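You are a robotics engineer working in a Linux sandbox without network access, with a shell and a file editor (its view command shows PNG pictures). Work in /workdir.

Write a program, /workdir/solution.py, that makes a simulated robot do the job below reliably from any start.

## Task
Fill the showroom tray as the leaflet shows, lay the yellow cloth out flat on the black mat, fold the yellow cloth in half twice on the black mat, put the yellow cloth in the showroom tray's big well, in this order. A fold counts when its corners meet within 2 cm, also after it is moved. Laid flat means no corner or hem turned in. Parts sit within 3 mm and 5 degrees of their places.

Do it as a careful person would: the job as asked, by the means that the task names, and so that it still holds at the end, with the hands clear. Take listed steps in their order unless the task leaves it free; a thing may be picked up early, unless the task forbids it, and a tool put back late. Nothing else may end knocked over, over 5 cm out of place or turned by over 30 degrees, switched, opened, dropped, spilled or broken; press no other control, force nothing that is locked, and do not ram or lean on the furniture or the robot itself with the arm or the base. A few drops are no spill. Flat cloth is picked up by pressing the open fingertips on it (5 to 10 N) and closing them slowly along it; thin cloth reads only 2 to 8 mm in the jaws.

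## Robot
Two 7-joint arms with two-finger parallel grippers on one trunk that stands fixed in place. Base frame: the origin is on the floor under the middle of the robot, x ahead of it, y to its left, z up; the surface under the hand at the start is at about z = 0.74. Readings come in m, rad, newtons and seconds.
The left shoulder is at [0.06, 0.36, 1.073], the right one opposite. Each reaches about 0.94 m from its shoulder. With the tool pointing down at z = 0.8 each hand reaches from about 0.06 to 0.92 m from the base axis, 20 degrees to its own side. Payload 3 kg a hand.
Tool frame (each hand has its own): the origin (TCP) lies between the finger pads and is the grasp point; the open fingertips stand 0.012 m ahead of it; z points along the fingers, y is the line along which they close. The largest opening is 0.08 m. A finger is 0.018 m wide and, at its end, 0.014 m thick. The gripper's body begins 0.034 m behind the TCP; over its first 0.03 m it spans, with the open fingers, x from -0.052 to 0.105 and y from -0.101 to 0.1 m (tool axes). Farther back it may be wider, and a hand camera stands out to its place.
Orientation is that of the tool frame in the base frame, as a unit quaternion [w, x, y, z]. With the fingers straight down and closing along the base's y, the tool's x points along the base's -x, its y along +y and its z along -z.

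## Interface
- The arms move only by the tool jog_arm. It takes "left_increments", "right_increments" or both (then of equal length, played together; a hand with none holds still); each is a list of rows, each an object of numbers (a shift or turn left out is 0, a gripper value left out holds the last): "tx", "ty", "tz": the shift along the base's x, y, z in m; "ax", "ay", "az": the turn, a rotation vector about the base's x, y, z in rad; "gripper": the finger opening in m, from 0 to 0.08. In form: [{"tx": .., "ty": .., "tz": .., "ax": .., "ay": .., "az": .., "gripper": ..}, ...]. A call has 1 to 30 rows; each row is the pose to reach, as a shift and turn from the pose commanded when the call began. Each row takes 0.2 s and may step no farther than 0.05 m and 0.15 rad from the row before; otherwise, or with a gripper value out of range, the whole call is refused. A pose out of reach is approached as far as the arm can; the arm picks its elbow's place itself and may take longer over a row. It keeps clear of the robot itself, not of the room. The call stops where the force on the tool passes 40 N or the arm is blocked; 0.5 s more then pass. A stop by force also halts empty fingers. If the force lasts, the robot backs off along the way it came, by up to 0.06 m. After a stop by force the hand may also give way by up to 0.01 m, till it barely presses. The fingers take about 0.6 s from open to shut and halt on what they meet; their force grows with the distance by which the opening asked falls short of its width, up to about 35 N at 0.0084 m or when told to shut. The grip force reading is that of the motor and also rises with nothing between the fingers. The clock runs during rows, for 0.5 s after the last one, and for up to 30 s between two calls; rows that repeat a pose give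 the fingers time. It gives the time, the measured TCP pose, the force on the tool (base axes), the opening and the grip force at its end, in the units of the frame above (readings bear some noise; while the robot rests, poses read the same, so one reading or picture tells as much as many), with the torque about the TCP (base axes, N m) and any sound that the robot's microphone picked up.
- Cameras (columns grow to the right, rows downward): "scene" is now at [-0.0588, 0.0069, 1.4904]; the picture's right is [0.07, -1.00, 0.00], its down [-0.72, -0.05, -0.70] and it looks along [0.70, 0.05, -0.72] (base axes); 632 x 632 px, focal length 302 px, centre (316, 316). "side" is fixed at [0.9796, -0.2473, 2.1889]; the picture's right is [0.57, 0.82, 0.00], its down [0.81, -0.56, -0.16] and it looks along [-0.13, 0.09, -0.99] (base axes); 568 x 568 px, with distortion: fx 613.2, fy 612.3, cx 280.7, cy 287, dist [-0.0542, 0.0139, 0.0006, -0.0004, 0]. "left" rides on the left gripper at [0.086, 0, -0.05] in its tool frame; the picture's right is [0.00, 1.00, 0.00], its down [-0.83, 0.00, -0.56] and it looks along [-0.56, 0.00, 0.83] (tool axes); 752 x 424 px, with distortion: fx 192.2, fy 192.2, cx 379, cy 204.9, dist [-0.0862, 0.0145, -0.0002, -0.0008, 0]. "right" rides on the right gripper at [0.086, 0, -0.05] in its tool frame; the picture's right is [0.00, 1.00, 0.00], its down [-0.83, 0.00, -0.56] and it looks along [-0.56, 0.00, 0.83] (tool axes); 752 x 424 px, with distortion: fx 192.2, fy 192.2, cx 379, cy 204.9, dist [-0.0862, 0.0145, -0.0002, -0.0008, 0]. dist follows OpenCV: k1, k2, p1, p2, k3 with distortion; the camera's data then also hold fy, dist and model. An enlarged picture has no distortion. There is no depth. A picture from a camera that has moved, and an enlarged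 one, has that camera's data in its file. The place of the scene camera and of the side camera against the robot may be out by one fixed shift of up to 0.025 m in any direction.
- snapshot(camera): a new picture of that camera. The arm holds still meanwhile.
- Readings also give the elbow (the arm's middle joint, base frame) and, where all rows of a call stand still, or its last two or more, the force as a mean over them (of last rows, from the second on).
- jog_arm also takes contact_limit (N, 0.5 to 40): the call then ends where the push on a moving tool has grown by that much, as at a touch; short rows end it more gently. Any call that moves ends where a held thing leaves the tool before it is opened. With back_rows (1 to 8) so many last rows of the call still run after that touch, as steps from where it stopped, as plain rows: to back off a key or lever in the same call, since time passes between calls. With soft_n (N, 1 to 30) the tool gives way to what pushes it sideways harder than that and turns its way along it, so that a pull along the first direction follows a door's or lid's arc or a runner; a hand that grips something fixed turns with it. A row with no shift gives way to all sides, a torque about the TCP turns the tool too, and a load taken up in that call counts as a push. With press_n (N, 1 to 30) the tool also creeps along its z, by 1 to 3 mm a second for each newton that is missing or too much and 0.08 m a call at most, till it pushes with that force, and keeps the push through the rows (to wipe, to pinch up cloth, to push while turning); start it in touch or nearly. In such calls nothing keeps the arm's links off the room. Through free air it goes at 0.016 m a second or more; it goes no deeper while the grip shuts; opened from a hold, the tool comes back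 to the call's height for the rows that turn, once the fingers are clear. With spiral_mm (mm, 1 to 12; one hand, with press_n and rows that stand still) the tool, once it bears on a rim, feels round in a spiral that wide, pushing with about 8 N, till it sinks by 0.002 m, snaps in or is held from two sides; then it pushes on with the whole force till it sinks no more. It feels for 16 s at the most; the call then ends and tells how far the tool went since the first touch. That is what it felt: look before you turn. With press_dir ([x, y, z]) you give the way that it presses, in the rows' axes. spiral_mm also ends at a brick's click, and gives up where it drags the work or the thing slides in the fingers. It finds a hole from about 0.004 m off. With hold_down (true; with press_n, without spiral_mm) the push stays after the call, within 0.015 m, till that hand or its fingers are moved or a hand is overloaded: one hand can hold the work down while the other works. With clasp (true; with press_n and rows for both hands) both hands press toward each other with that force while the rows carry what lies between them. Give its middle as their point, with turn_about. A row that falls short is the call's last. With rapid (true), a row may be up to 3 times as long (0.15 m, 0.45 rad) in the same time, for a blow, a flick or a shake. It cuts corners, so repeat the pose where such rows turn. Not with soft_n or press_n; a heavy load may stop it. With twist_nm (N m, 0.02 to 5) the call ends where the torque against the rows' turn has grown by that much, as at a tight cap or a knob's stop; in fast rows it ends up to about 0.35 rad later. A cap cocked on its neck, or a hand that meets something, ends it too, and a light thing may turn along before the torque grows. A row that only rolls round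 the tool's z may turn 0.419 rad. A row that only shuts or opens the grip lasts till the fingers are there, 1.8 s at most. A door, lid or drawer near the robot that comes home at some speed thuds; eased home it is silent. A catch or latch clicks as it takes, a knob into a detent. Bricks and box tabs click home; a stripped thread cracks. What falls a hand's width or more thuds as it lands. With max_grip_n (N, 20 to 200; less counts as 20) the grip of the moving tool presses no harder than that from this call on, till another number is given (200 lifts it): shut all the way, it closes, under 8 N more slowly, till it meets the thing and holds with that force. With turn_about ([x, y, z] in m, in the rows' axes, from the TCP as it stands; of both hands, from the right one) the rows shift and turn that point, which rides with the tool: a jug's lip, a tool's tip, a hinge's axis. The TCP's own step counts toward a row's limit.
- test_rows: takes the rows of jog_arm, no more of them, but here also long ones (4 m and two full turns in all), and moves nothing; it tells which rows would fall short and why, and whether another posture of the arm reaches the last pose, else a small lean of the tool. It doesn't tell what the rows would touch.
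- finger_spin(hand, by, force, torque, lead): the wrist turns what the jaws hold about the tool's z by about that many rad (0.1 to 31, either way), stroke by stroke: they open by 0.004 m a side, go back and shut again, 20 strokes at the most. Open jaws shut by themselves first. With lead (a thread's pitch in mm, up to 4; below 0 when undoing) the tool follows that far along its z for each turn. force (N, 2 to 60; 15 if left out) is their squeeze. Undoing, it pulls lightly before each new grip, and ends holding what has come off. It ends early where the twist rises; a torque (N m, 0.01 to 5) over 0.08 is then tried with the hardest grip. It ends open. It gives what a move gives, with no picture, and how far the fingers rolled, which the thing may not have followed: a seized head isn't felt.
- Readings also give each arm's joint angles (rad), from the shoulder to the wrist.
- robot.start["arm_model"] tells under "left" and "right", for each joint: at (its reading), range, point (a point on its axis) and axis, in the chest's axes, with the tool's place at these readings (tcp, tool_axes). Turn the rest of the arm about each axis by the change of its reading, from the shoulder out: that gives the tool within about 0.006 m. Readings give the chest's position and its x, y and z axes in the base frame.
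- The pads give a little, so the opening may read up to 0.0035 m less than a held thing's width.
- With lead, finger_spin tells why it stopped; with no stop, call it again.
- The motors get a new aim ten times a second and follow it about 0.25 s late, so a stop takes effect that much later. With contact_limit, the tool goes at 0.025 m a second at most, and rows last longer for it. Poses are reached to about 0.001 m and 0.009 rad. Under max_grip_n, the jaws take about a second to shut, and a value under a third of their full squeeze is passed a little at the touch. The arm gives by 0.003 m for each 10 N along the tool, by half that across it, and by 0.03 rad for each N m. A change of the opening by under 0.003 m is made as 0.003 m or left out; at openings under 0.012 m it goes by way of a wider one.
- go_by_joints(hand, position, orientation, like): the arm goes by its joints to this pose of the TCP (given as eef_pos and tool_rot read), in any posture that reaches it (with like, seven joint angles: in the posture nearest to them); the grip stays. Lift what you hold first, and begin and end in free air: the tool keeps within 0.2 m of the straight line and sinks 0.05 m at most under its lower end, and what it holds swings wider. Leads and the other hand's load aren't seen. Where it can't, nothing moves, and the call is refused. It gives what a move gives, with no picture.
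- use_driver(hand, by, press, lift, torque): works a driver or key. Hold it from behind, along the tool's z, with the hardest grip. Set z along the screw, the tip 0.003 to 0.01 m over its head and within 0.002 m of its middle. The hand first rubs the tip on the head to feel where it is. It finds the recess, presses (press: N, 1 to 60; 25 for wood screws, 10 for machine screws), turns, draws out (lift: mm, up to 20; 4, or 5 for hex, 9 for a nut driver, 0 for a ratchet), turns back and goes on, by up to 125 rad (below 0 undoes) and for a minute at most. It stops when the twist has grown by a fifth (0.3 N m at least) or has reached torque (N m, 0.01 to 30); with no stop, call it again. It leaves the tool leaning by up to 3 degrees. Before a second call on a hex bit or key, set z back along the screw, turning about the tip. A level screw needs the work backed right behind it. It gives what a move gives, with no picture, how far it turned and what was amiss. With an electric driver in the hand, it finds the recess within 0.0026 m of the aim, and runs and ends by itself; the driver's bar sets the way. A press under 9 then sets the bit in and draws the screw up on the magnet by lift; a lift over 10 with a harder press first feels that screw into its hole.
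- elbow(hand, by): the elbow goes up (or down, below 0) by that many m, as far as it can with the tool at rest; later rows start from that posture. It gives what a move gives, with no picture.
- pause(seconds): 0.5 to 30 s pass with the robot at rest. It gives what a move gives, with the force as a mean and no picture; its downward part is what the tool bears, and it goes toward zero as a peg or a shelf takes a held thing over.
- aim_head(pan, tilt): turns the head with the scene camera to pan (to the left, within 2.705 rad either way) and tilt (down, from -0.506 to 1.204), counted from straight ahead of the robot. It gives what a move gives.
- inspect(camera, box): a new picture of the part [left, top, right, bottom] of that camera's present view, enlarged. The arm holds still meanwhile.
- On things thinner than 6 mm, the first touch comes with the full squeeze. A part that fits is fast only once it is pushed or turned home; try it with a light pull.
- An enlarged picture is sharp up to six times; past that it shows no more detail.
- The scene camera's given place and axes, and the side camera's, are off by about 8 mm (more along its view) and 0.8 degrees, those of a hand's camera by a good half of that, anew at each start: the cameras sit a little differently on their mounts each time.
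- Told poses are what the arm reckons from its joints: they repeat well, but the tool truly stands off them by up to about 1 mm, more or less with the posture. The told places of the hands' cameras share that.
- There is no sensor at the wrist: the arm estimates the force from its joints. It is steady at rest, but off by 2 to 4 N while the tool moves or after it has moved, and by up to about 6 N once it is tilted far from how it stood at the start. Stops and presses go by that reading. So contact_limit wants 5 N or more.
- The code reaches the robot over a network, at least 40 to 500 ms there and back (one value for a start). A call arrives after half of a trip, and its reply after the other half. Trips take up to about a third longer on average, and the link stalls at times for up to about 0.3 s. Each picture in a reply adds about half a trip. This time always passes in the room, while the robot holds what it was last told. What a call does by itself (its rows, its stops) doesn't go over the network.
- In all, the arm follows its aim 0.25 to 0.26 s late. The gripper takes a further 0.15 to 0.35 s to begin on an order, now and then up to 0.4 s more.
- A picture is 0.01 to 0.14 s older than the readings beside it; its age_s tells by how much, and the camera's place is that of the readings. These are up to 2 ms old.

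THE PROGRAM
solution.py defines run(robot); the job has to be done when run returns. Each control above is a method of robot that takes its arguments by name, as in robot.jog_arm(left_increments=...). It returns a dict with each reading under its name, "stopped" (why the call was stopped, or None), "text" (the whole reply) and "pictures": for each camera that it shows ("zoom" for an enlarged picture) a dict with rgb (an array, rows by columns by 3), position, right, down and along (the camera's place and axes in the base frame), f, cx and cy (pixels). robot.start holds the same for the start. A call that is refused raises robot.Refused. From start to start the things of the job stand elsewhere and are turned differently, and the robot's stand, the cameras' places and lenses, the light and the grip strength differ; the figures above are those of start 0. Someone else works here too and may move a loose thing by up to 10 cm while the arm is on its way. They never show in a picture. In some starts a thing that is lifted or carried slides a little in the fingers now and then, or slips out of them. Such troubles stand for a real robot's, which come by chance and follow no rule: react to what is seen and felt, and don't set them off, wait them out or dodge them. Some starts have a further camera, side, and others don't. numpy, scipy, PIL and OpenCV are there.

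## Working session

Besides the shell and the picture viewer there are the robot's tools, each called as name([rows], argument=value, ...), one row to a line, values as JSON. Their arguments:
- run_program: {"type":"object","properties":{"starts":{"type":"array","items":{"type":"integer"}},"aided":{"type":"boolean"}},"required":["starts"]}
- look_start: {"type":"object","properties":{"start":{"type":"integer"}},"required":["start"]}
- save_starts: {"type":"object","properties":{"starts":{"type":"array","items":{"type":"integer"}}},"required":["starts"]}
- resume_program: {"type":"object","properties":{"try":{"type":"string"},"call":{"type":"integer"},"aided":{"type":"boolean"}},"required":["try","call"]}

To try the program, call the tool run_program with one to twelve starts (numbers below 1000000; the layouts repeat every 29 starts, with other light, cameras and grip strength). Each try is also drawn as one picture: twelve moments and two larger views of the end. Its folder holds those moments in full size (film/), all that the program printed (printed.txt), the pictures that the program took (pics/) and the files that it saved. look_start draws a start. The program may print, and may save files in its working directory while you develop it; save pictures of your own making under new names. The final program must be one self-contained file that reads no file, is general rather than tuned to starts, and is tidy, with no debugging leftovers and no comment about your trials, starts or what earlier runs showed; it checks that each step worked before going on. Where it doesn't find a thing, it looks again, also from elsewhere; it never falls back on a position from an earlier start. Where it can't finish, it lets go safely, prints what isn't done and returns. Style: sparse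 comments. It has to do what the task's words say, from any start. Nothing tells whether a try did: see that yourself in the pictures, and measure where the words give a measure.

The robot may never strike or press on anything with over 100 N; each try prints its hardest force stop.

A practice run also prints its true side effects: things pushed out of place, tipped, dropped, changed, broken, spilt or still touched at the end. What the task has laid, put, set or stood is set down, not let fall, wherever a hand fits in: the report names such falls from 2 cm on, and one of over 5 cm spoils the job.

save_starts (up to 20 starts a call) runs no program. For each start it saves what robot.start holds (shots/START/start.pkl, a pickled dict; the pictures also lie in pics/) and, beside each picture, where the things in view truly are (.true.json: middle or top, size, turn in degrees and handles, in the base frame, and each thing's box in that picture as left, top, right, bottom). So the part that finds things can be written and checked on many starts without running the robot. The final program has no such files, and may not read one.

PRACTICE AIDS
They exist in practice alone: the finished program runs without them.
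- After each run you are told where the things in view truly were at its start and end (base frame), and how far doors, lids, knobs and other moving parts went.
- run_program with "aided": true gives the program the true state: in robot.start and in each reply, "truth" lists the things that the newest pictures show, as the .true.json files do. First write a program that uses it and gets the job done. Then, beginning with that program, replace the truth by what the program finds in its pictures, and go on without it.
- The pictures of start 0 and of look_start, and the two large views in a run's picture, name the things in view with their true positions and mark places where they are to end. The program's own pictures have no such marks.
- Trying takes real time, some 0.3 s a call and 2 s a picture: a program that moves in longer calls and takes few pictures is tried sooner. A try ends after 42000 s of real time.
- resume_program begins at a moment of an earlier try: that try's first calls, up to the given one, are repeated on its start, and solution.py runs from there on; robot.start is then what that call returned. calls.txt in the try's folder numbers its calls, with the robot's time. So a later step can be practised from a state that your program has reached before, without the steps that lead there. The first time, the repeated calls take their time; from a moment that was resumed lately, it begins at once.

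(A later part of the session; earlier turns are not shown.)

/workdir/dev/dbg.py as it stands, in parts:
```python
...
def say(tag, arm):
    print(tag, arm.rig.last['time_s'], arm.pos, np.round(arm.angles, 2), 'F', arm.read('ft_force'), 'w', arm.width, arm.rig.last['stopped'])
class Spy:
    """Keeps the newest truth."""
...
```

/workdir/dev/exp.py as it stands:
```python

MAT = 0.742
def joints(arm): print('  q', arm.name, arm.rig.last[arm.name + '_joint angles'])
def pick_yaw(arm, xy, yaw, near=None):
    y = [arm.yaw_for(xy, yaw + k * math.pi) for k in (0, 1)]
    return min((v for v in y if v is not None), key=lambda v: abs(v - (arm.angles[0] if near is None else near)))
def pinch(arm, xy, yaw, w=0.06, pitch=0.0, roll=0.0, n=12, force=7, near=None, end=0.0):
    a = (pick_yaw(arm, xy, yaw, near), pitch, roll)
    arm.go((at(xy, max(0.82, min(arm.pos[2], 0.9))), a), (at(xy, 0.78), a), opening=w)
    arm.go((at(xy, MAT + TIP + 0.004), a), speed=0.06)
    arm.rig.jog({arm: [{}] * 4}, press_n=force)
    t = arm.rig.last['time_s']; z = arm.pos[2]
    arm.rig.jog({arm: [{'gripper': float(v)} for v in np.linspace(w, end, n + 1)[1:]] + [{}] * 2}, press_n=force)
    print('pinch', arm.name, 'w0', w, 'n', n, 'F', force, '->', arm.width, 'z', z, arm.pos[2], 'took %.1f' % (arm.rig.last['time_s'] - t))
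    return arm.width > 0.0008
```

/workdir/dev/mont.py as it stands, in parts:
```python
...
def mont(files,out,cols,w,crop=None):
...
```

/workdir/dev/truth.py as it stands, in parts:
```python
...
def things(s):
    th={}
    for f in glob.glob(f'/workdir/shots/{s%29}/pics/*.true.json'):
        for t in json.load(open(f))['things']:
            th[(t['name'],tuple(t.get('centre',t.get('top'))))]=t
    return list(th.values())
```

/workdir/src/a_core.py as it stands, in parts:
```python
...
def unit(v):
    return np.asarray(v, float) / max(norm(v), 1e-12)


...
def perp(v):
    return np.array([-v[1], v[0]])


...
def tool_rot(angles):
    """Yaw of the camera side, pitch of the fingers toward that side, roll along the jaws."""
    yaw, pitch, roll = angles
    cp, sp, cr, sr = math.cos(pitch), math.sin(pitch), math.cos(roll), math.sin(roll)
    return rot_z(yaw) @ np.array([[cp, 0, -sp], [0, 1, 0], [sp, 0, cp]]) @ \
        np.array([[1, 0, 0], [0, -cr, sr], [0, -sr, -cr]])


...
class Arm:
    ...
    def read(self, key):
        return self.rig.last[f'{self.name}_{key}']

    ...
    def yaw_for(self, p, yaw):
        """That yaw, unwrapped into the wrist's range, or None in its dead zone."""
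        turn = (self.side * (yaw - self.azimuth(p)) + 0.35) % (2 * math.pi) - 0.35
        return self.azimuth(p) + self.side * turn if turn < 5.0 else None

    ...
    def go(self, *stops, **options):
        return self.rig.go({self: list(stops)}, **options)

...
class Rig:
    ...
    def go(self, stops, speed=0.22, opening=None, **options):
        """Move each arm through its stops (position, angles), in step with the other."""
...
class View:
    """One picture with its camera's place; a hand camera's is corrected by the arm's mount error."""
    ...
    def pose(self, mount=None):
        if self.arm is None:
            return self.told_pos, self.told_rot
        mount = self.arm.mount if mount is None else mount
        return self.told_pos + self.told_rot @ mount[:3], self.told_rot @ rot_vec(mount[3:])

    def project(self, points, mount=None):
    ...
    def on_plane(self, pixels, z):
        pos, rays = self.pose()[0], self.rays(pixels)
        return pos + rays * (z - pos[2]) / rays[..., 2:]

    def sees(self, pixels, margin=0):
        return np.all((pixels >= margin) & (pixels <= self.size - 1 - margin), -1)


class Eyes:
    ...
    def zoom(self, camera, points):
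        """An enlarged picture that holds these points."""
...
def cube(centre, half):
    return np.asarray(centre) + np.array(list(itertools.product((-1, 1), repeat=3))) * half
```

View /workdir/tmp/m1.png

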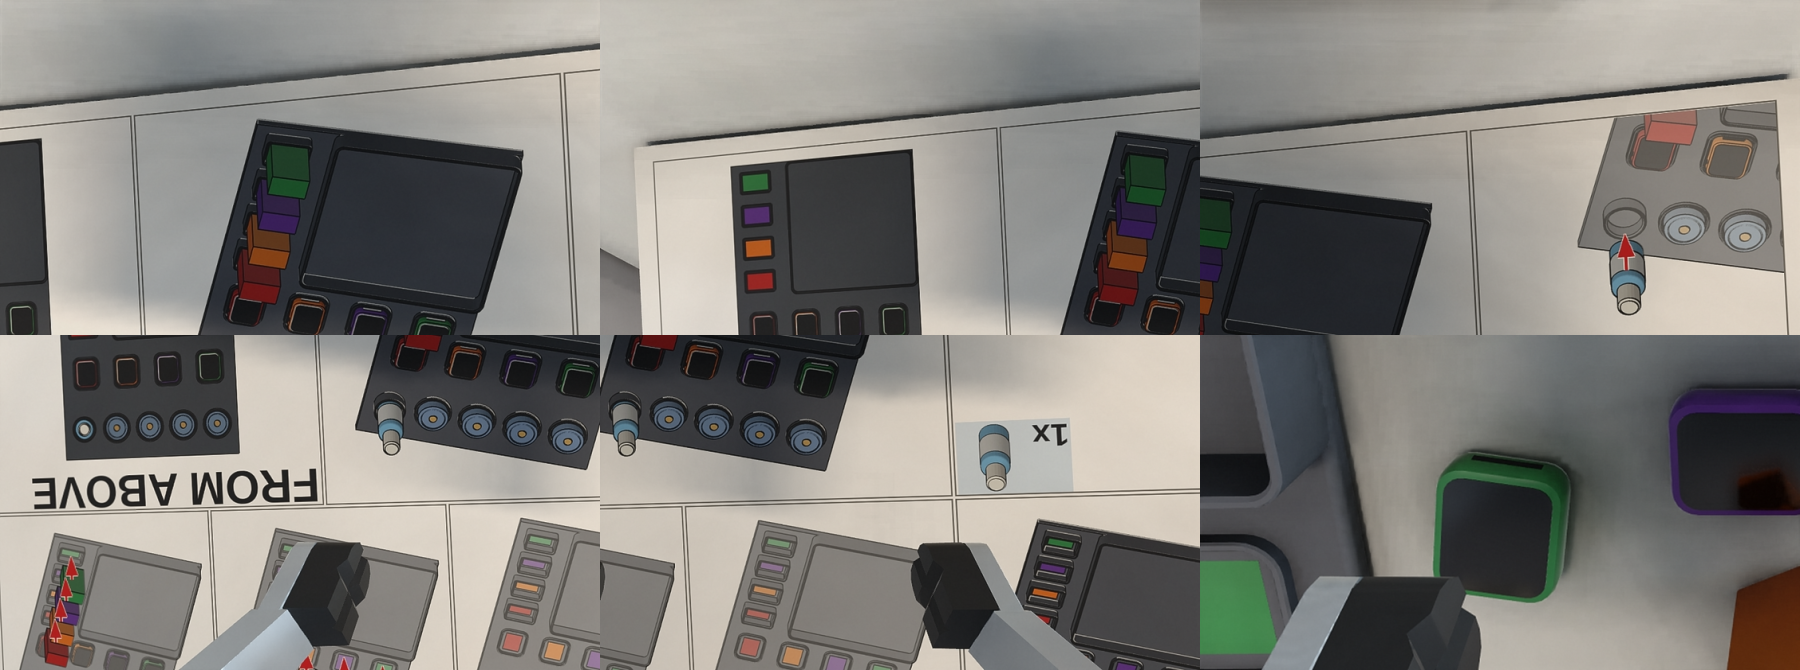

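View /workdir/tmp/m2.png

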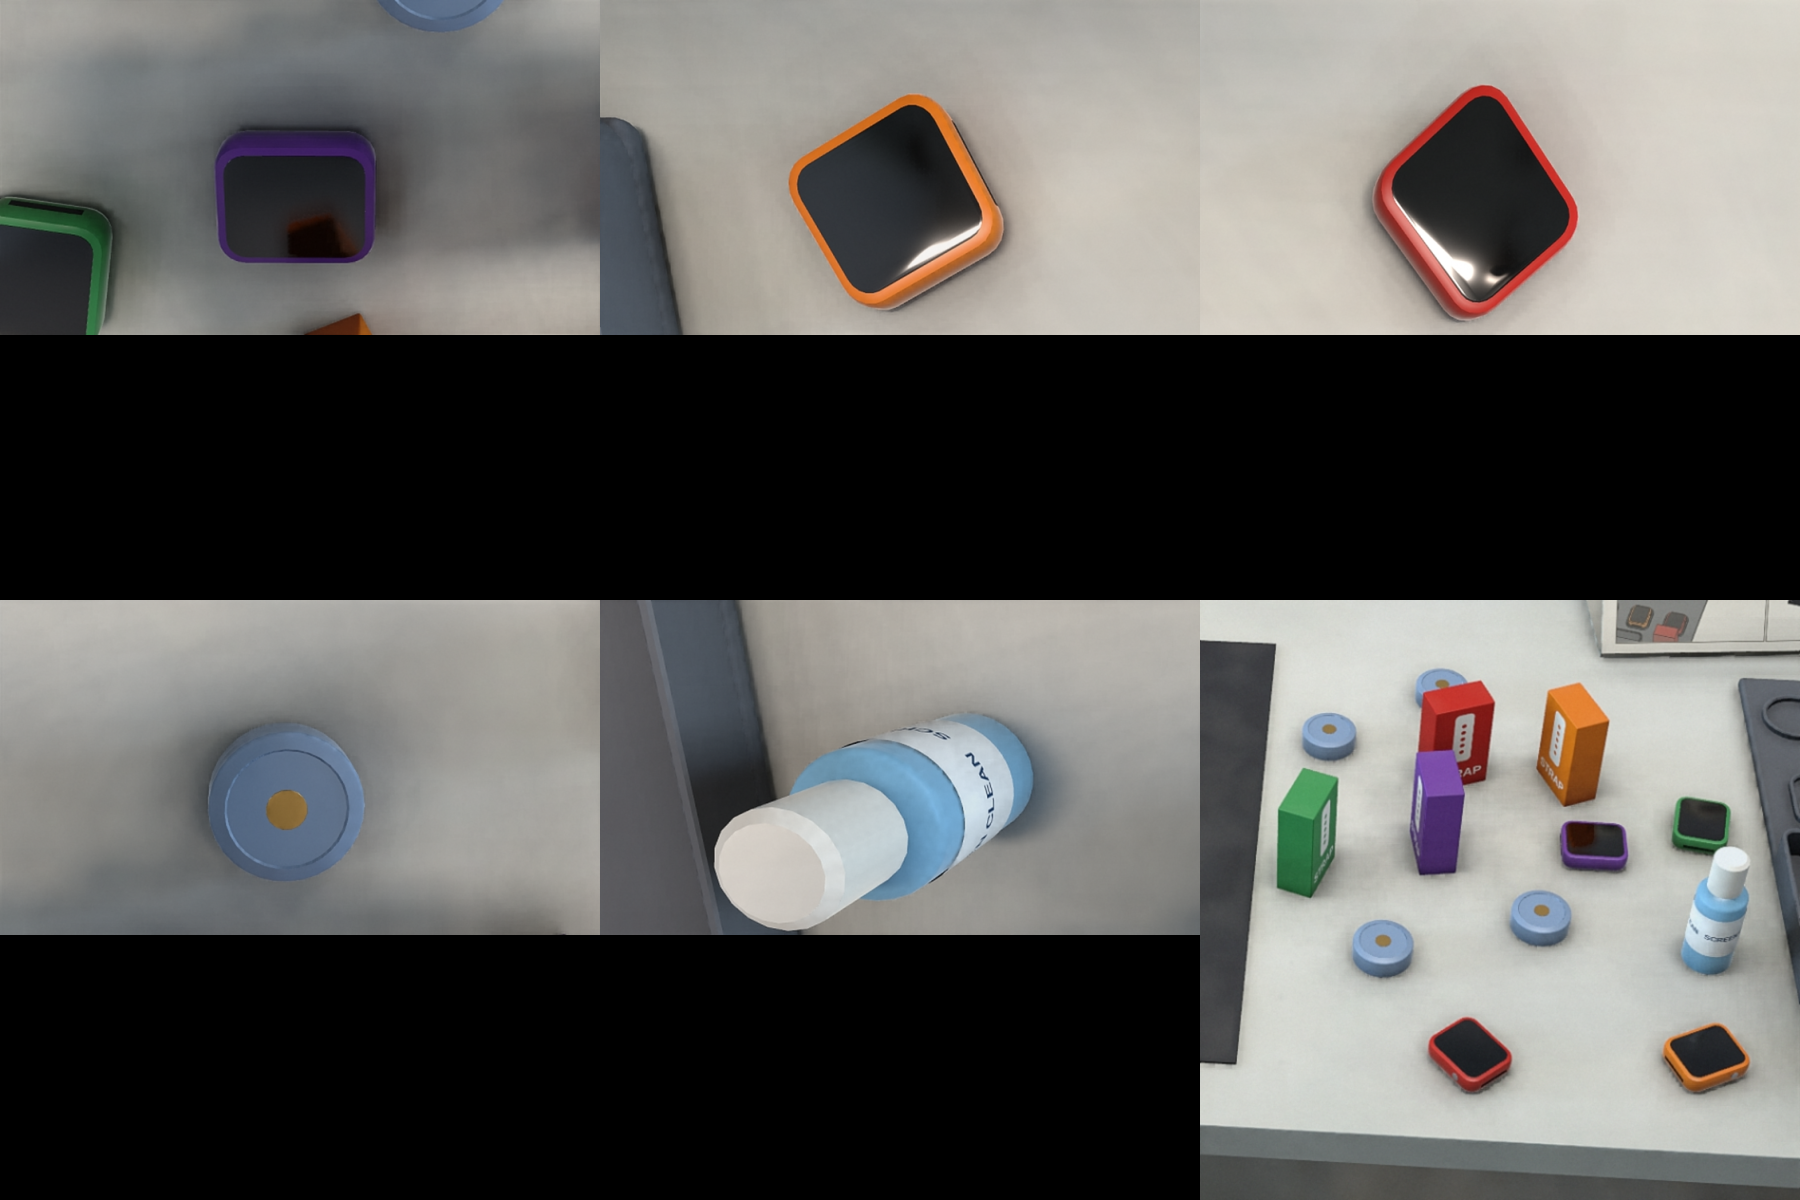

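```bash
cd /workdir; cat > dev/e9.py <<'EOF'

def run(robot):
    robot = Spy(robot)
    rig = Rig(robot); eyes = Eyes(rig); L, R = rig.left, rig.right
    well = np.array([t for t in robot.things if 'well' in t['name']][0].get('centre', None) or [t for t in robot.things if 'well' in t['name']][0]['top'])
    c = well + [0.08, -0.03, 0]
    views = []
    def look(cam, yaw, pitch, pts):
        a = (R.yaw_for(c, yaw), pitch, 0)
        p = np.array(cam) - tool_rot(a) @ [0.086, 0, -0.05]
        R.go((p, a)); say('look', R)
        for q in pts:
            v = eyes.zoom('right', q)
            views.append(dict(rgb=v.rgb, position=v.told_pos, right=v.told_rot[:, 0], down=v.told_rot[:, 1], along=v.told_rot[:, 2], f=v.focal[0], cx=v.centre[0] + .5, cy=v.centre[1] + .5, tcp=v.tcp, tool=v.tool))
    whole = cube(c, [0.19, 0.15, 0.0])
    far = cube(well + [0.17, -0.03, 0], [0.08, 0.14, 0.0])
    side = cube(well + [0.0, -0.12, 0], [0.11, 0.05, 0.0])
    look(c + [0, 0, 0.28], math.pi, 0.6, [whole, far, side])
    look(c + [-0.08, 0, 0.18], math.pi, 0.0, [whole, far, side])
    look(c + [0, 0.03, 0.28], -math.pi / 2, 0.6, [whole, far, side])
    look(c + [0, 0, 0.28], 0, 0.6, [whole, far, side])
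    look(c + [0.08, 0.0, 0.16], 0, 0.6, [far, cube(well + [0.125, 0.03, 0], 0.03), cube(well + [0.21, 0.02, 0], 0.03), cube(well + [0.21, -0.12, 0], 0.03), side])
    look(c + [0.0, 0.05, 0.12], 0.3, 0.2, [far, cube(well + [0.05, -0.12, 0], 0.04), cube(well + [0.0, 0.08, 0], 0.05)])
    look(c + [0.1, 0.2, 0.25], 0.8, 0.4, [cube(well + [0.3, 0, 0.1], [0.1, 0.15, 0.15])])
    eyes.zoom('scene', cube(well + [0.2, -0.03, 0.1], [0.25, 0.2, 0.1]))
    pickle.dump((views, well), open('views.pkl', 'wb'))
EOF
cat src/a_core.py dev/dbg.py dev/exp.py dev/e9.py > solution.py; python3 -c "
from dev.truth import *
print([t for t in things(0) if 'well' in t['name']]); print(set(t['name'] for s in range(29) for t in things(s)))"
```

```text
[{'name': "showroom tray's big well", 'top': [0.638, -0.335, 0.748], 'size': [0.174, 0.17], 'yaw': -90.0}]
{"showroom tray's big well", 'round watch charger', 'purple watch head', 'red strap pack', 'yellow cloth', 'small cleaner bottle', 'red watch head', 'green strap pack', 'purple strap pack', 'orange watch head', 'orange strap pack', 'black mat', 'green watch head'}
```

run_program(starts=[0], aided=true)

```text
start 0: the program crashed; ended at 21 s after 26 calls; force stops 0; side effects: none; picture: runs/014_start0/film.png
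truly, at the start (base frame, m): small cleaner bottle middle [0.645, -0.198, 0.78], turned -129.0 degrees; round watch charger middle [0.862, -0.05, 0.746], turned 97.0 degrees; green watch head middle [0.747, -0.205, 0.745], turned -100.0 degrees; green strap pack middle [0.697, 0.03, 0.772], turned -19.0 degrees; round watch charger middle [0.663, -0.105, 0.746], turned -9.0 degrees; purple watch head middle [0.725, -0.14, 0.745], turned -1.0 degrees; purple strap pack middle [0.719, -0.044, 0.772], turned -171.0 degrees; round watch charger middle [0.812, 0.021, 0.746], turned 145.0 degrees; orange watch head middle [0.568, -0.189, 0.745], turned -154.0 degrees; orange strap pack middle [0.785, -0.127, 0.772], turned -156.0 degrees; round watch charger middle [0.634, -0.016, 0.746], turned -162.0 degrees; red watch head middle [0.561, -0.063, 0.745], turned 131.0 degrees; red strap pack middle [0.787, -0.056, 0.772], turned -68.0 degrees; yellow cloth middle [0.757, 0.263, 0.759], its own corners [[0.731, 0.367, 0.743], [0.724, 0.287, 0.743], [0.747, 0.14, 0.743], [0.69, 0.222, 0.756]], 25% lying open; black mat top [0.73, 0.24, 0.742], turned -90.0 degrees; showroom tray's big well top [0.638, -0.335, 0.748], turned -90.0 degrees
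truly, at the end (base frame, m): small cleaner bottle middle [0.645, -0.198, 0.78], turned -129.0 degrees; round watch charger middle [0.862, -0.05, 0.746], turned 97.0 degrees; green watch head middle [0.747, -0.205, 0.745], turned -100.0 degrees; green strap pack middle [0.697, 0.03, 0.772], turned -19.0 degrees; round watch charger middle [0.663, -0.105, 0.746], turned -9.0 degrees; purple watch head middle [0.725, -0.14, 0.745], turned -1.0 degrees; purple strap pack middle [0.719, -0.044, 0.772], turned -171.0 degrees; round watch charger middle [0.812, 0.021, 0.746], turned 145.0 degrees; orange watch head middle [0.568, -0.189, 0.745], turned -154.0 degrees; orange strap pack middle [0.785, -0.127, 0.772], turned -156.0 degrees; round watch charger middle [0.634, -0.016, 0.746], turned -162.0 degrees; red watch head middle [0.561, -0.063, 0.745], turned 131.0 degrees; red strap pack middle [0.787, -0.056, 0.772], turned -68.0 degrees; yellow cloth middle [0.757, 0.263, 0.759], its own corners [[0.731, 0.367, 0.743], [0.724, 0.287, 0.743], [0.747, 0.14, 0.743], [0.69, 0.222, 0.756]], 25% lying open; black mat top [0.73, 0.24, 0.742], turned -90.0 degrees; showroom tray's big well top [0.638, -0.335, 0.748], turned -90.0 degrees
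   [2.4] right hand out of reach, approached as far as the arm can: row 6 (row 6: the arm is stretched; short by 0.029 m and 0.07 rad)
look 2.4 [ 0.7435 -0.35    0.9551] [-3.14  0.53 -0.  ] F [-0.4, 0.4, 0.7] w 0.0799 None
look 5.3 [ 0.7234 -0.365   0.8785] [-3.14 -0.   -0.  ] F [-0.5, 1.0, -0.2] w 0.0799 None
look 10.3 [ 0.7185 -0.2921  0.938 ] [-1.57  0.61  0.  ] F [1.2, -2.8, -1.0] w 0.0799 None
look 14.2 [ 0.6752 -0.3649  0.9383] [-0.    0.59  0.  ] F [-0.7, -0.4, -0.8] w 0.0799 None
look 16.6 [ 0.7552 -0.3656  0.8182] [-0.    0.6  -0.01] F [-0.4, -1.5, 0.3] w 0.0799 None
look 20.0 [ 0.6465 -0.3371  0.8017] [ 0.3   0.21 -0.  ] F [-1.5, 0.5, 0.0] w 0.0799 None
Traceback (most recent call last):
  File "solution.py", line 361, in run
    look(c + [0.1, 0.2, 0.25], 0.8, 0.4, [cube(well + [0.3, 0, 0.1], [0.1, 0.15, 0.15])])
    ~~~~^^^^^^^^^^^^^^^^^^^^^^^^^^^^^^^^^^^^^^^^^^^^^^^^^^^^^^^^^^^^^^^^^^^^^^^^^^^^^^^^^
  File "solution.py", line 347, in look
    p = np.array(cam) - tool_rot(a) @ [0.086, 0, -0.05]
                        ~~~~~~~~^^^
  File "solution.py", line 59, in tool_rot
    return rot_z(yaw) @ np.array([[cp, 0, -sp], [0, 1, 0], [sp, 0, cp]]) @ \
           ~~~~~^^^^^
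  File "solution.py", line 47, in rot_z
    c, s = math.cos(a), math.sin(a)
           ~~~~~~~~^^^
TypeError: must be real number, not NoneType
```

```bash
cd /workdir; ls runs/014_start0/pics/*zoom.png | tr '\n' ' '; python3 - <<'EOF'
import glob,cv2
from dev.mont import mont
f=sorted(glob.glob('runs/014_start0/pics/*zoom.png'))
print([cv2.imread(x).shape[:2] for x in f])
mont([f[9],f[10],f[12],f[13],f[14],f[15],f[16],f[17],f[18]],'tmp/m1.png',3,640)
EOF
```

```text
runs/014_start0/pics/002_zoom.png runs/014_start0/pics/003_zoom.png runs/014_start0/pics/004_zoom.png runs/014_start0/pics/007_zoom.png runs/014_start0/pics/008_zoom.png runs/014_start0/pics/009_zoom.png runs/014_start0/pics/011_zoom.png runs/014_start0/pics/013_zoom.png runs/014_start0/pics/014_zoom.png runs/014_start0/pics/016_zoom.png runs/014_start0/pics/017_zoom.png runs/014_start0/pics/018_zoom.png runs/014_start0/pics/021_zoom.png runs/014_start0/pics/022_zoom.png runs/014_start0/pics/023_zoom.png runs/014_start0/pics/024_zoom.png runs/014_start0/pics/025_zoom.png runs/014_start0/pics/027_zoom.png runs/014_start0/pics/028_zoom.png runs/014_start0/pics/029_zoom.png [(421, 752), (421, 752), (421, 752), (421, 752), (421, 752), (421, 752), (421, 752), (421, 752), (421, 752), (421, 752), (421, 752), (421, 752), (421, 752), (421, 752), (421, 752), (421, 752), (421, 752), (421, 752), (421, 752), (421, 752)]
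```

View /workdir/tmp/m1.png

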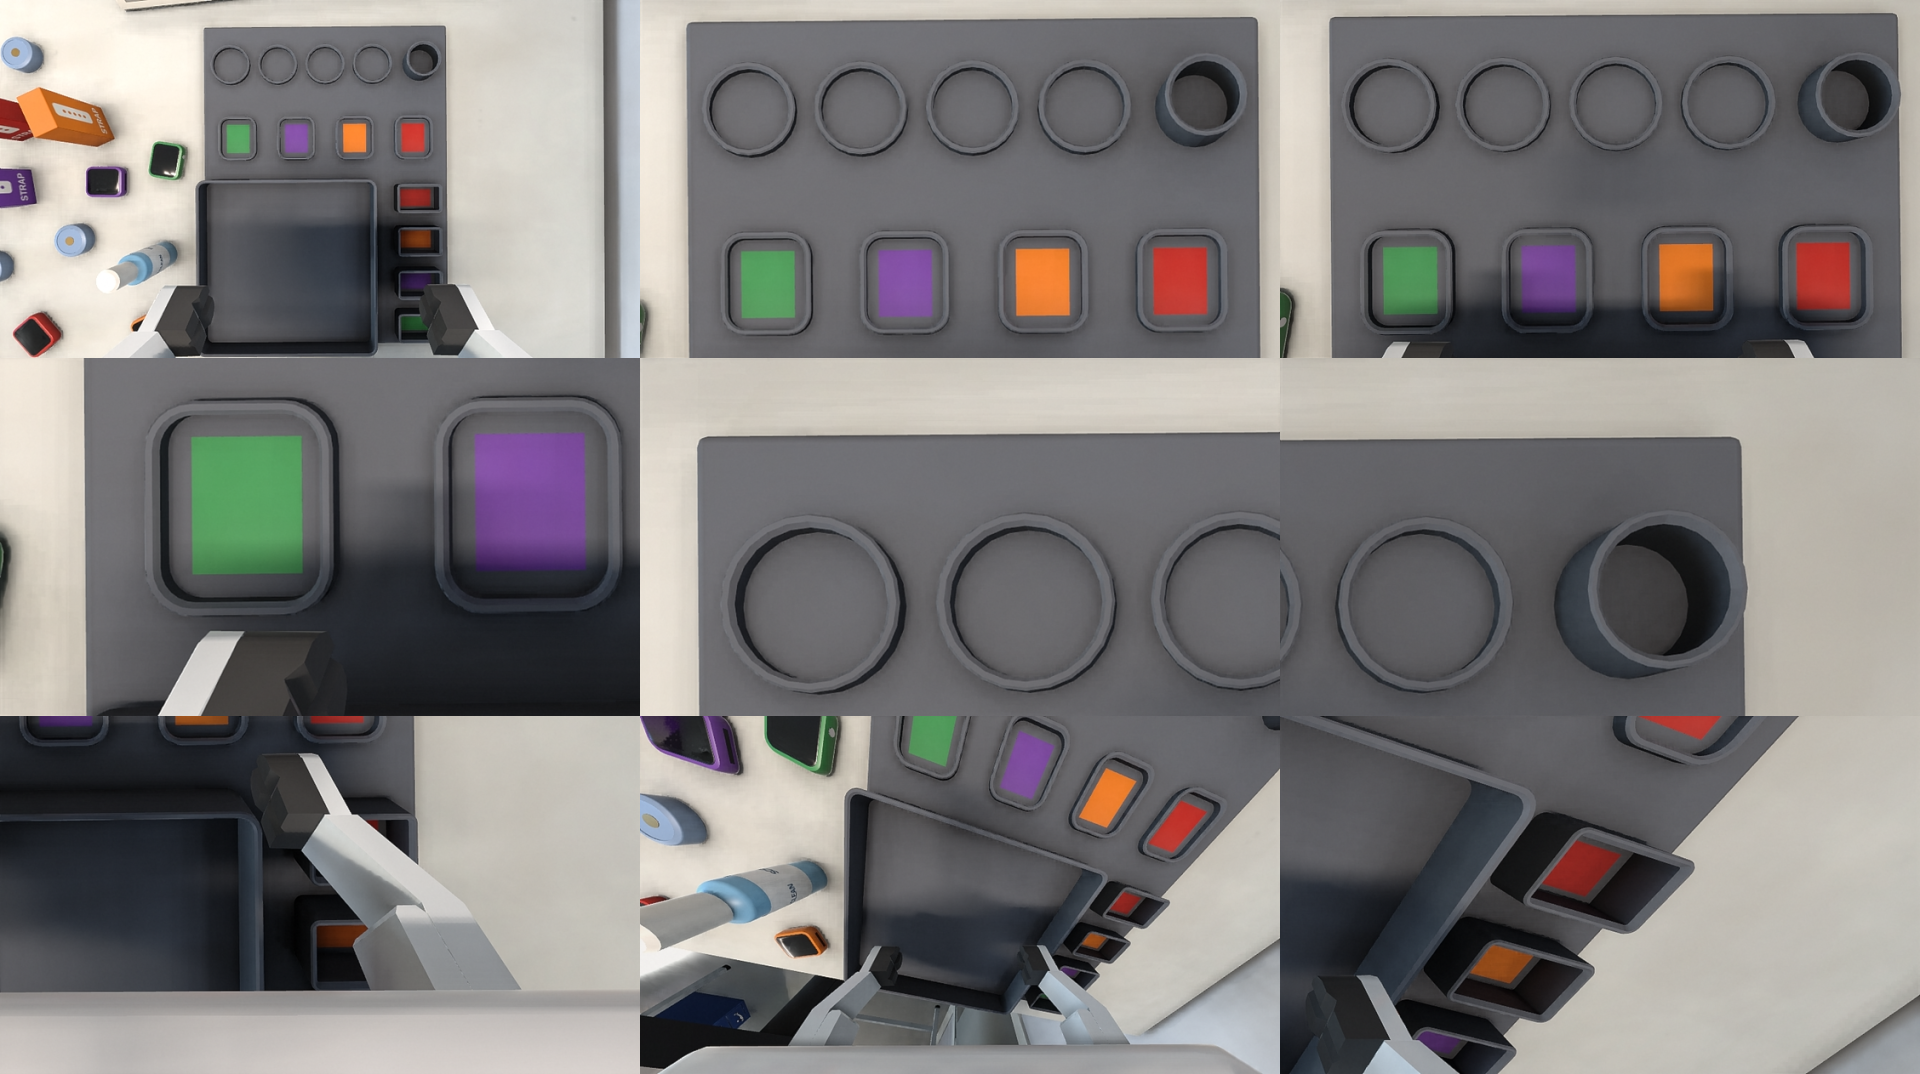

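```bash
cd /workdir; cat > dev/off.py <<'EOF'
import json,glob,sys
exec(open('/workdir/src/a_core.py').read())
class FakeArm:
    def __init__(s): s.mount=np.zeros(6); s.pos=np.zeros(3); s.rot=np.eye(3); s.width=0.08
def load(f, arm=None):
    d=json.load(open(f[:-4]+'.json')); d['rgb']=cv2.imread(f)[...,::-1].copy()
    return View(d,arm)
def ortho(v,z,x0,x1,y0,y1,res):
    xs=np.arange(x1,x0,-res); ys=np.arange(y1,y0,-res)
    P=np.stack(np.broadcast_arrays(xs[:,None],ys[None,:],z),-1)
    px=v.project(P).astype(np.float32)
    return cv2.remap(v.rgb,px[...,0],px[...,1],cv2.INTER_CUBIC)
EOF
cat > dev/t1.py <<'EOF'
exec(open('/workdir/dev/off.py').read())
arm=FakeArm()
F=sorted(glob.glob('runs/014_start0/pics/*zoom.png'))
V=[load(f,arm) for f in F]
well=np.array([0.638,-0.335,0.748])
def quad(v,guess):
    px=v.project(guess)
    if not v.sees(px,12).all(): return None
    hsv=cv2.cvtColor(v.rgb,cv2.COLOR_RGB2HSV)
    rgb=v.rgb.astype(np.float32); chroma=rgb.max(-1)-rgb.min(-1)
    m=(hsv[...,1]>70)&(chroma>30)
    n,lab=cv2.connectedComponents(m.astype(np.uint8))
    c=px.mean(0).round().astype(int); k=lab[c[1],c[0]]
    if k==0: return None
    cnt=max(cv2.findContours((lab==k).astype(np.uint8),0,1)[0],key=len)[:,0]
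    w=v.on_plane(cnt.astype(float),0.748)[:,:2]
    lo,hi=w.min(0),w.max(0)
    if abs(hi[0]-lo[0]-0.0275)>0.004 or abs(hi[1]-lo[1]-0.022)>0.004: return None
    q=v.project(np.array([[lo[0],lo[1],.748],[hi[0],lo[1],.748],[hi[0],hi[1],.748],[lo[0],hi[1],.748]]))
    for it in range(2):
        lines=[]
        for i in range(4):
            a,b=q[i],q[(i+1)%4]; n=unit(perp(b-a)); n*=np.sign(n@(a-q.mean(0)))
            s=np.linspace(.15,.85,15)[:,None]*(b-a)+a; t=np.linspace(-4,4,33)
            P=s[:,None]+t[None,:,None]*n
            pr=ndimage.map_coordinates(chroma,[P[...,1],P[...,0]],order=1)
            pr=(pr-pr[:,-3:].mean(1,keepdims=True))/(pr[:,:3].mean(1,keepdims=True)-pr[:,-3:].mean(1,keepdims=True))
            e=s+n*((pr.mean(1)-.5)*8.25)[:,None]
            vx,vy,x0,y0=cv2.fitLine(e.astype(np.float32),cv2.DIST_HUBER,0,.01,.01).ravel(); lines.append(np.cross([x0,y0,1],[x0+vx,y0+vy,1]))
        q=np.array([(lambda h:h[:2]/h[2])(np.cross(lines[i-1],lines[i])) for i in range(4)])
    return q
def corners(c,hx,hy,z): return np.array([[c[0]-hx,c[1]-hy,z],[c[0]+hx,c[1]-hy,z],[c[0]+hx,c[1]+hy,z],[c[0]-hx,c[1]+hy,z]])
obs=[]
for i,v in enumerate(V):
    for k in range(4):
        q=quad(v,corners(well[:2]+[0.125,0.05-0.056*k],0.0135,0.011,0.748))
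        if q is not None: obs.append((i,k,q))
print([(i,k) for i,k,q in obs])
def res(p):
    r=[]
    for i,k,q in obs:
        r.append(((V[i].project(corners(p[6+2*k:8+2*k],p[14],p[15],p[16]),p[:6])-q)/V[i].focal[0]*500).ravel())
    return np.concatenate(r)
p0=np.r_[np.zeros(6),np.concatenate([well[:2]+[0.125,0.05-0.056*k] for k in range(4)]),.0135,.011,.748]
s=optimize.least_squares(res,p0,x_scale=0.001)
np.set_printoptions(precision=4,suppress=True,linewidth=160)
print(s.x[:6],s.x[6:14].reshape(4,2)-well[:2],s.x[14:],np.sqrt(np.mean(s.fun**2)))
for (i,k,q),r in zip(obs,s.fun.reshape(-1,4,2)):
    if k in(0,3): print(i,k,r.mean(0),end='; ')
np.save('tmp/mount0.npy',s.x[:6])
EOF
python3 dev/t1.py
```

```text
[(0, 0), (0, 1), (0, 2), (1, 0), (1, 1), (1, 2), (6, 0), (6, 1), (6, 2), (6, 3), (7, 0), (7, 1), (7, 2), (7, 3), (9, 0), (9, 1), (9, 3), (10, 0), (10, 1), (10, 2), (10, 3), (12, 0), (12, 1), (12, 2), (12, 3), (13, 0), (13, 1), (17, 1)]
[ 0.0027 -0.007   0.0003 -0.0005 -0.0001  0.0041] [[ 0.132   0.0532]
 [ 0.1321 -0.0089]
 [ 0.1321 -0.0709]
 [ 0.1322 -0.133 ]] [0.015  0.012  0.7478] 0.19563679928934152
0 0 [ 0.1629 -0.3407]; 1 0 [0.0869 0.1137]; 6 0 [-0.1498 -0.1687]; 6 3 [-0.0368  0.0606]; 7 0 [-0.1764 -0.1875]; 7 3 [-0.1015  0.0433]; 9 0 [-0.0597 -0.0545]; 9 3 [0.1592 0.0491]; 10 0 [0.1134 0.1136]; 10 3 [0.0311 0.1471]; 12 0 [ 0.0938 -0.1601]; 12 3 [-0.05   -0.0334]; 13 0 [-0.1933  0.1902]; 
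```

```bash
cd /workdir; cat > dev/t2.py <<'EOF'
exec(open('/workdir/dev/off.py').read())
arm=FakeArm(); arm.mount=np.load('tmp/mount0.npy')
F=sorted(glob.glob('runs/014_start0/pics/*zoom.png'))
V=[load(f,arm) for f in F]
well=np.array([0.638,-0.335,0.748])
for i,v in enumerate(V): print(i,np.round(v.pose()[0]-well,3),round(v.focal[0]),end='; ')
def tile(i,z,c,h,res):
    im=ortho(V[i],0.748+z,well[0]+c[0]-h,well[0]+c[0]+h,well[1]+c[1]-h,well[1]+c[1]+h,res)[:600,:600]
    im=np.clip((im.astype(float)/255)**0.7*300,0,255).astype(np.uint8)[...,::-1].copy()
    for t in np.arange(-h,h+1e-6,0.005):
        p=int(round((h-t)/res)); cv2.line(im,(p,292),(p,308),(0,255,255),1); cv2.line(im,(292,p),(308,p),(0,255,255),1)
    cv2.putText(im,f'{i} z{z} c{c}',(5,20),0,.6,(0,0,255),2)
    return im
from dev.mont import mont
mont([tile(14,0.005,(0.204,0.06),.03,.0001),tile(14,0.005,(0.204,0.014),.03,.0001),tile(15,0.025,(0.204,-0.138),.03,.0001),
tile(13,0.005,(0.132,0.053),.03,.0001),tile(11,0.022,(0.065,-0.131),.03,.0001),tile(18,0.022,(0.065,-0.131),.03,.0001)],'tmp/m1.png',3,600)
EOF
PYTHONPATH=. python3 dev/t2.py
```

```text
Traceback (most recent call last):
  File "/workdir/dev/t2.py", line 1, in <module>
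    exec(open('/workdir/dev/off.py').read())
    ~~~~^^^^^^^^^^^^^^^^^^^^^^^^^^^^^^^^^^^^
  File "<string>", line 2, in <module>
  File "<string>", line 5, in <module>
ModuleNotFoundError: No module named 'cv2'
```

View /workdir/tmp/m1.png

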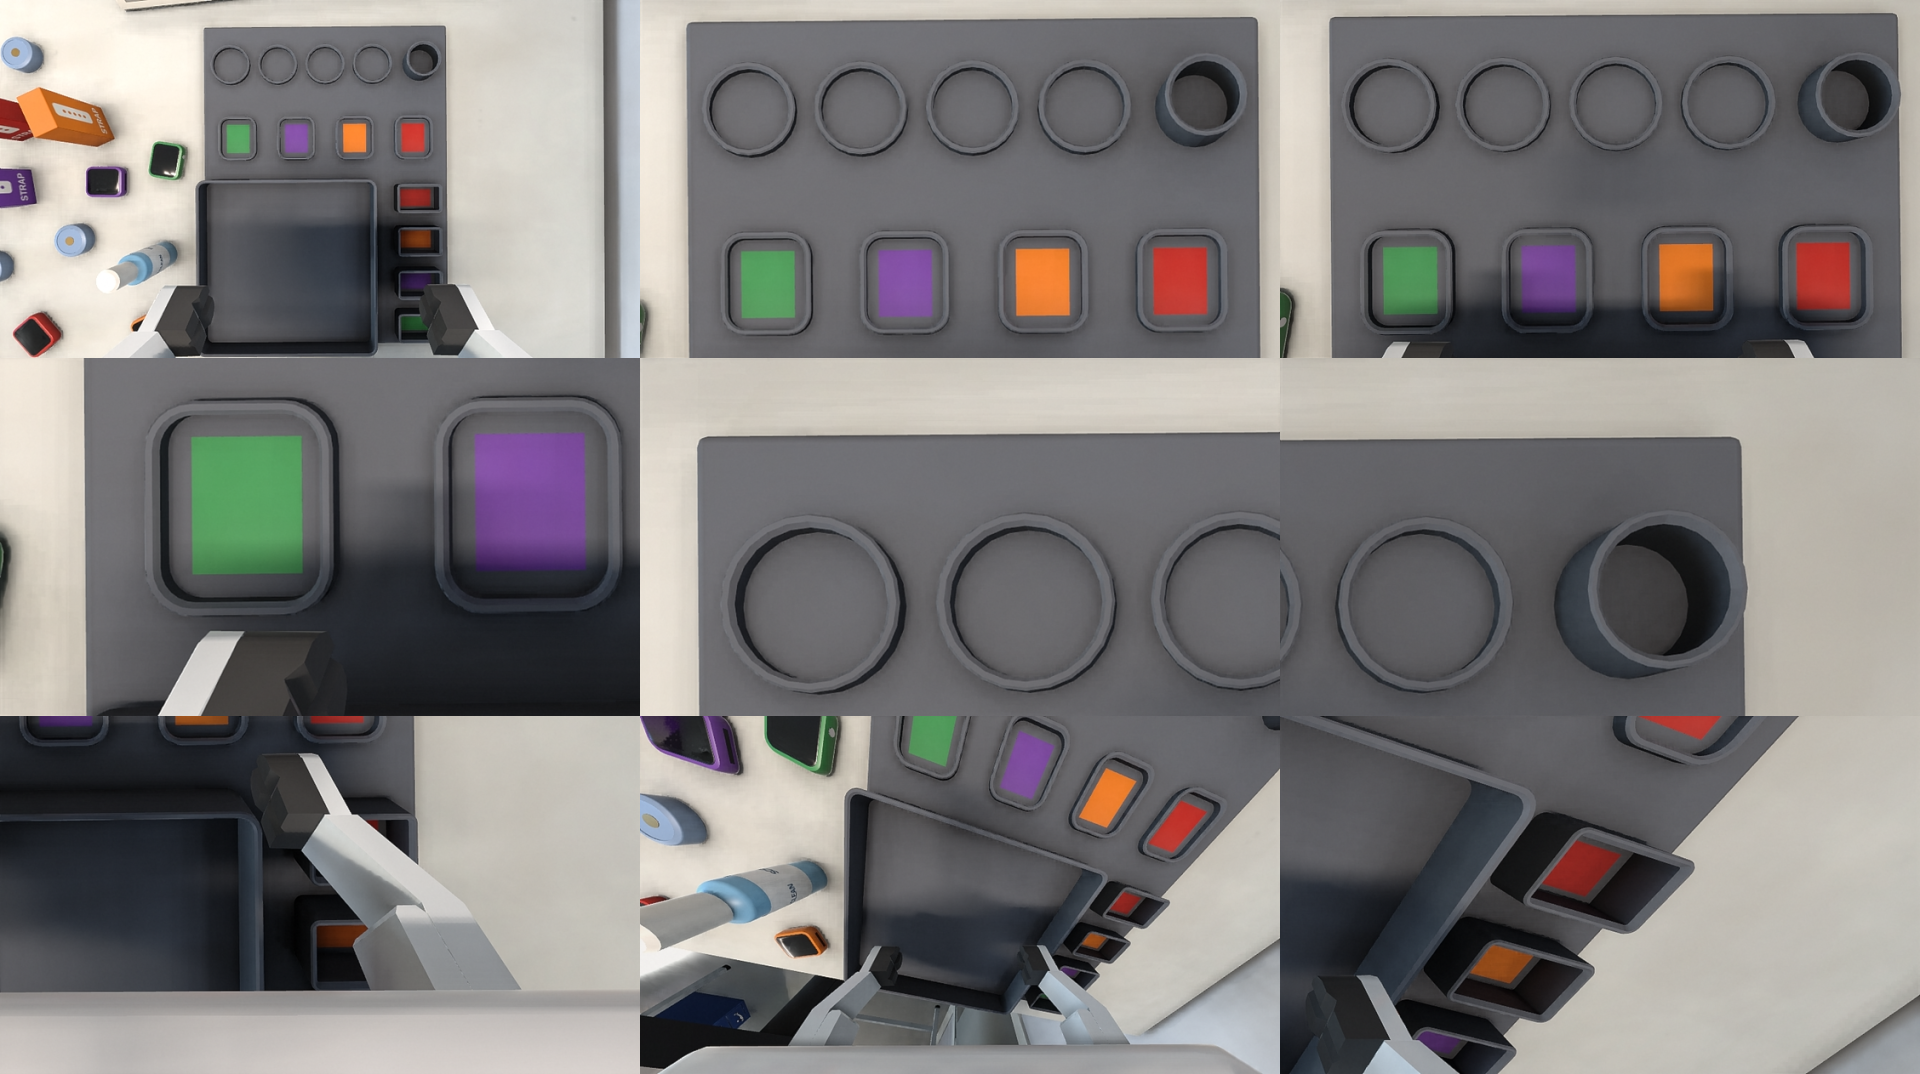

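```bash
cd /workdir; echo "sys.path.insert(0,'/workdir')" >> dev/off.py; python3 dev/t2.py
```

```text
0 [ 0.049 -0.014  0.293] 323; 1 [ 0.049 -0.014  0.293] 772; 2 [ 0.049 -0.014  0.293] 527; 3 [-0.006 -0.029  0.176] 175; 4 [-0.006 -0.029  0.176] 531; 5 [-0.006 -0.029  0.176] 265; 6 [ 0.079 -0.006  0.28 ] 389; 7 [ 0.079 -0.006  0.279] 408; 8 [ 0.079 -0.006  0.279] 936; 9 [ 0.087 -0.032  0.279] 308; 10 [ 0.088 -0.032  0.28 ] 728; 11 [ 0.087 -0.032  0.28 ] 519; 12 [ 0.167 -0.031  0.159] 415; 13 [ 0.167 -0.031  0.159] 852; 14 [ 0.167 -0.031  0.159] 788; 15 [ 0.167 -0.031  0.159] 778; 16 [ 0.167 -0.031  0.159] 411; 17 [0.086 0.022 0.117] 172; 18 [0.086 0.021 0.117] 437; 19 [0.086 0.021 0.117] 320; 
```

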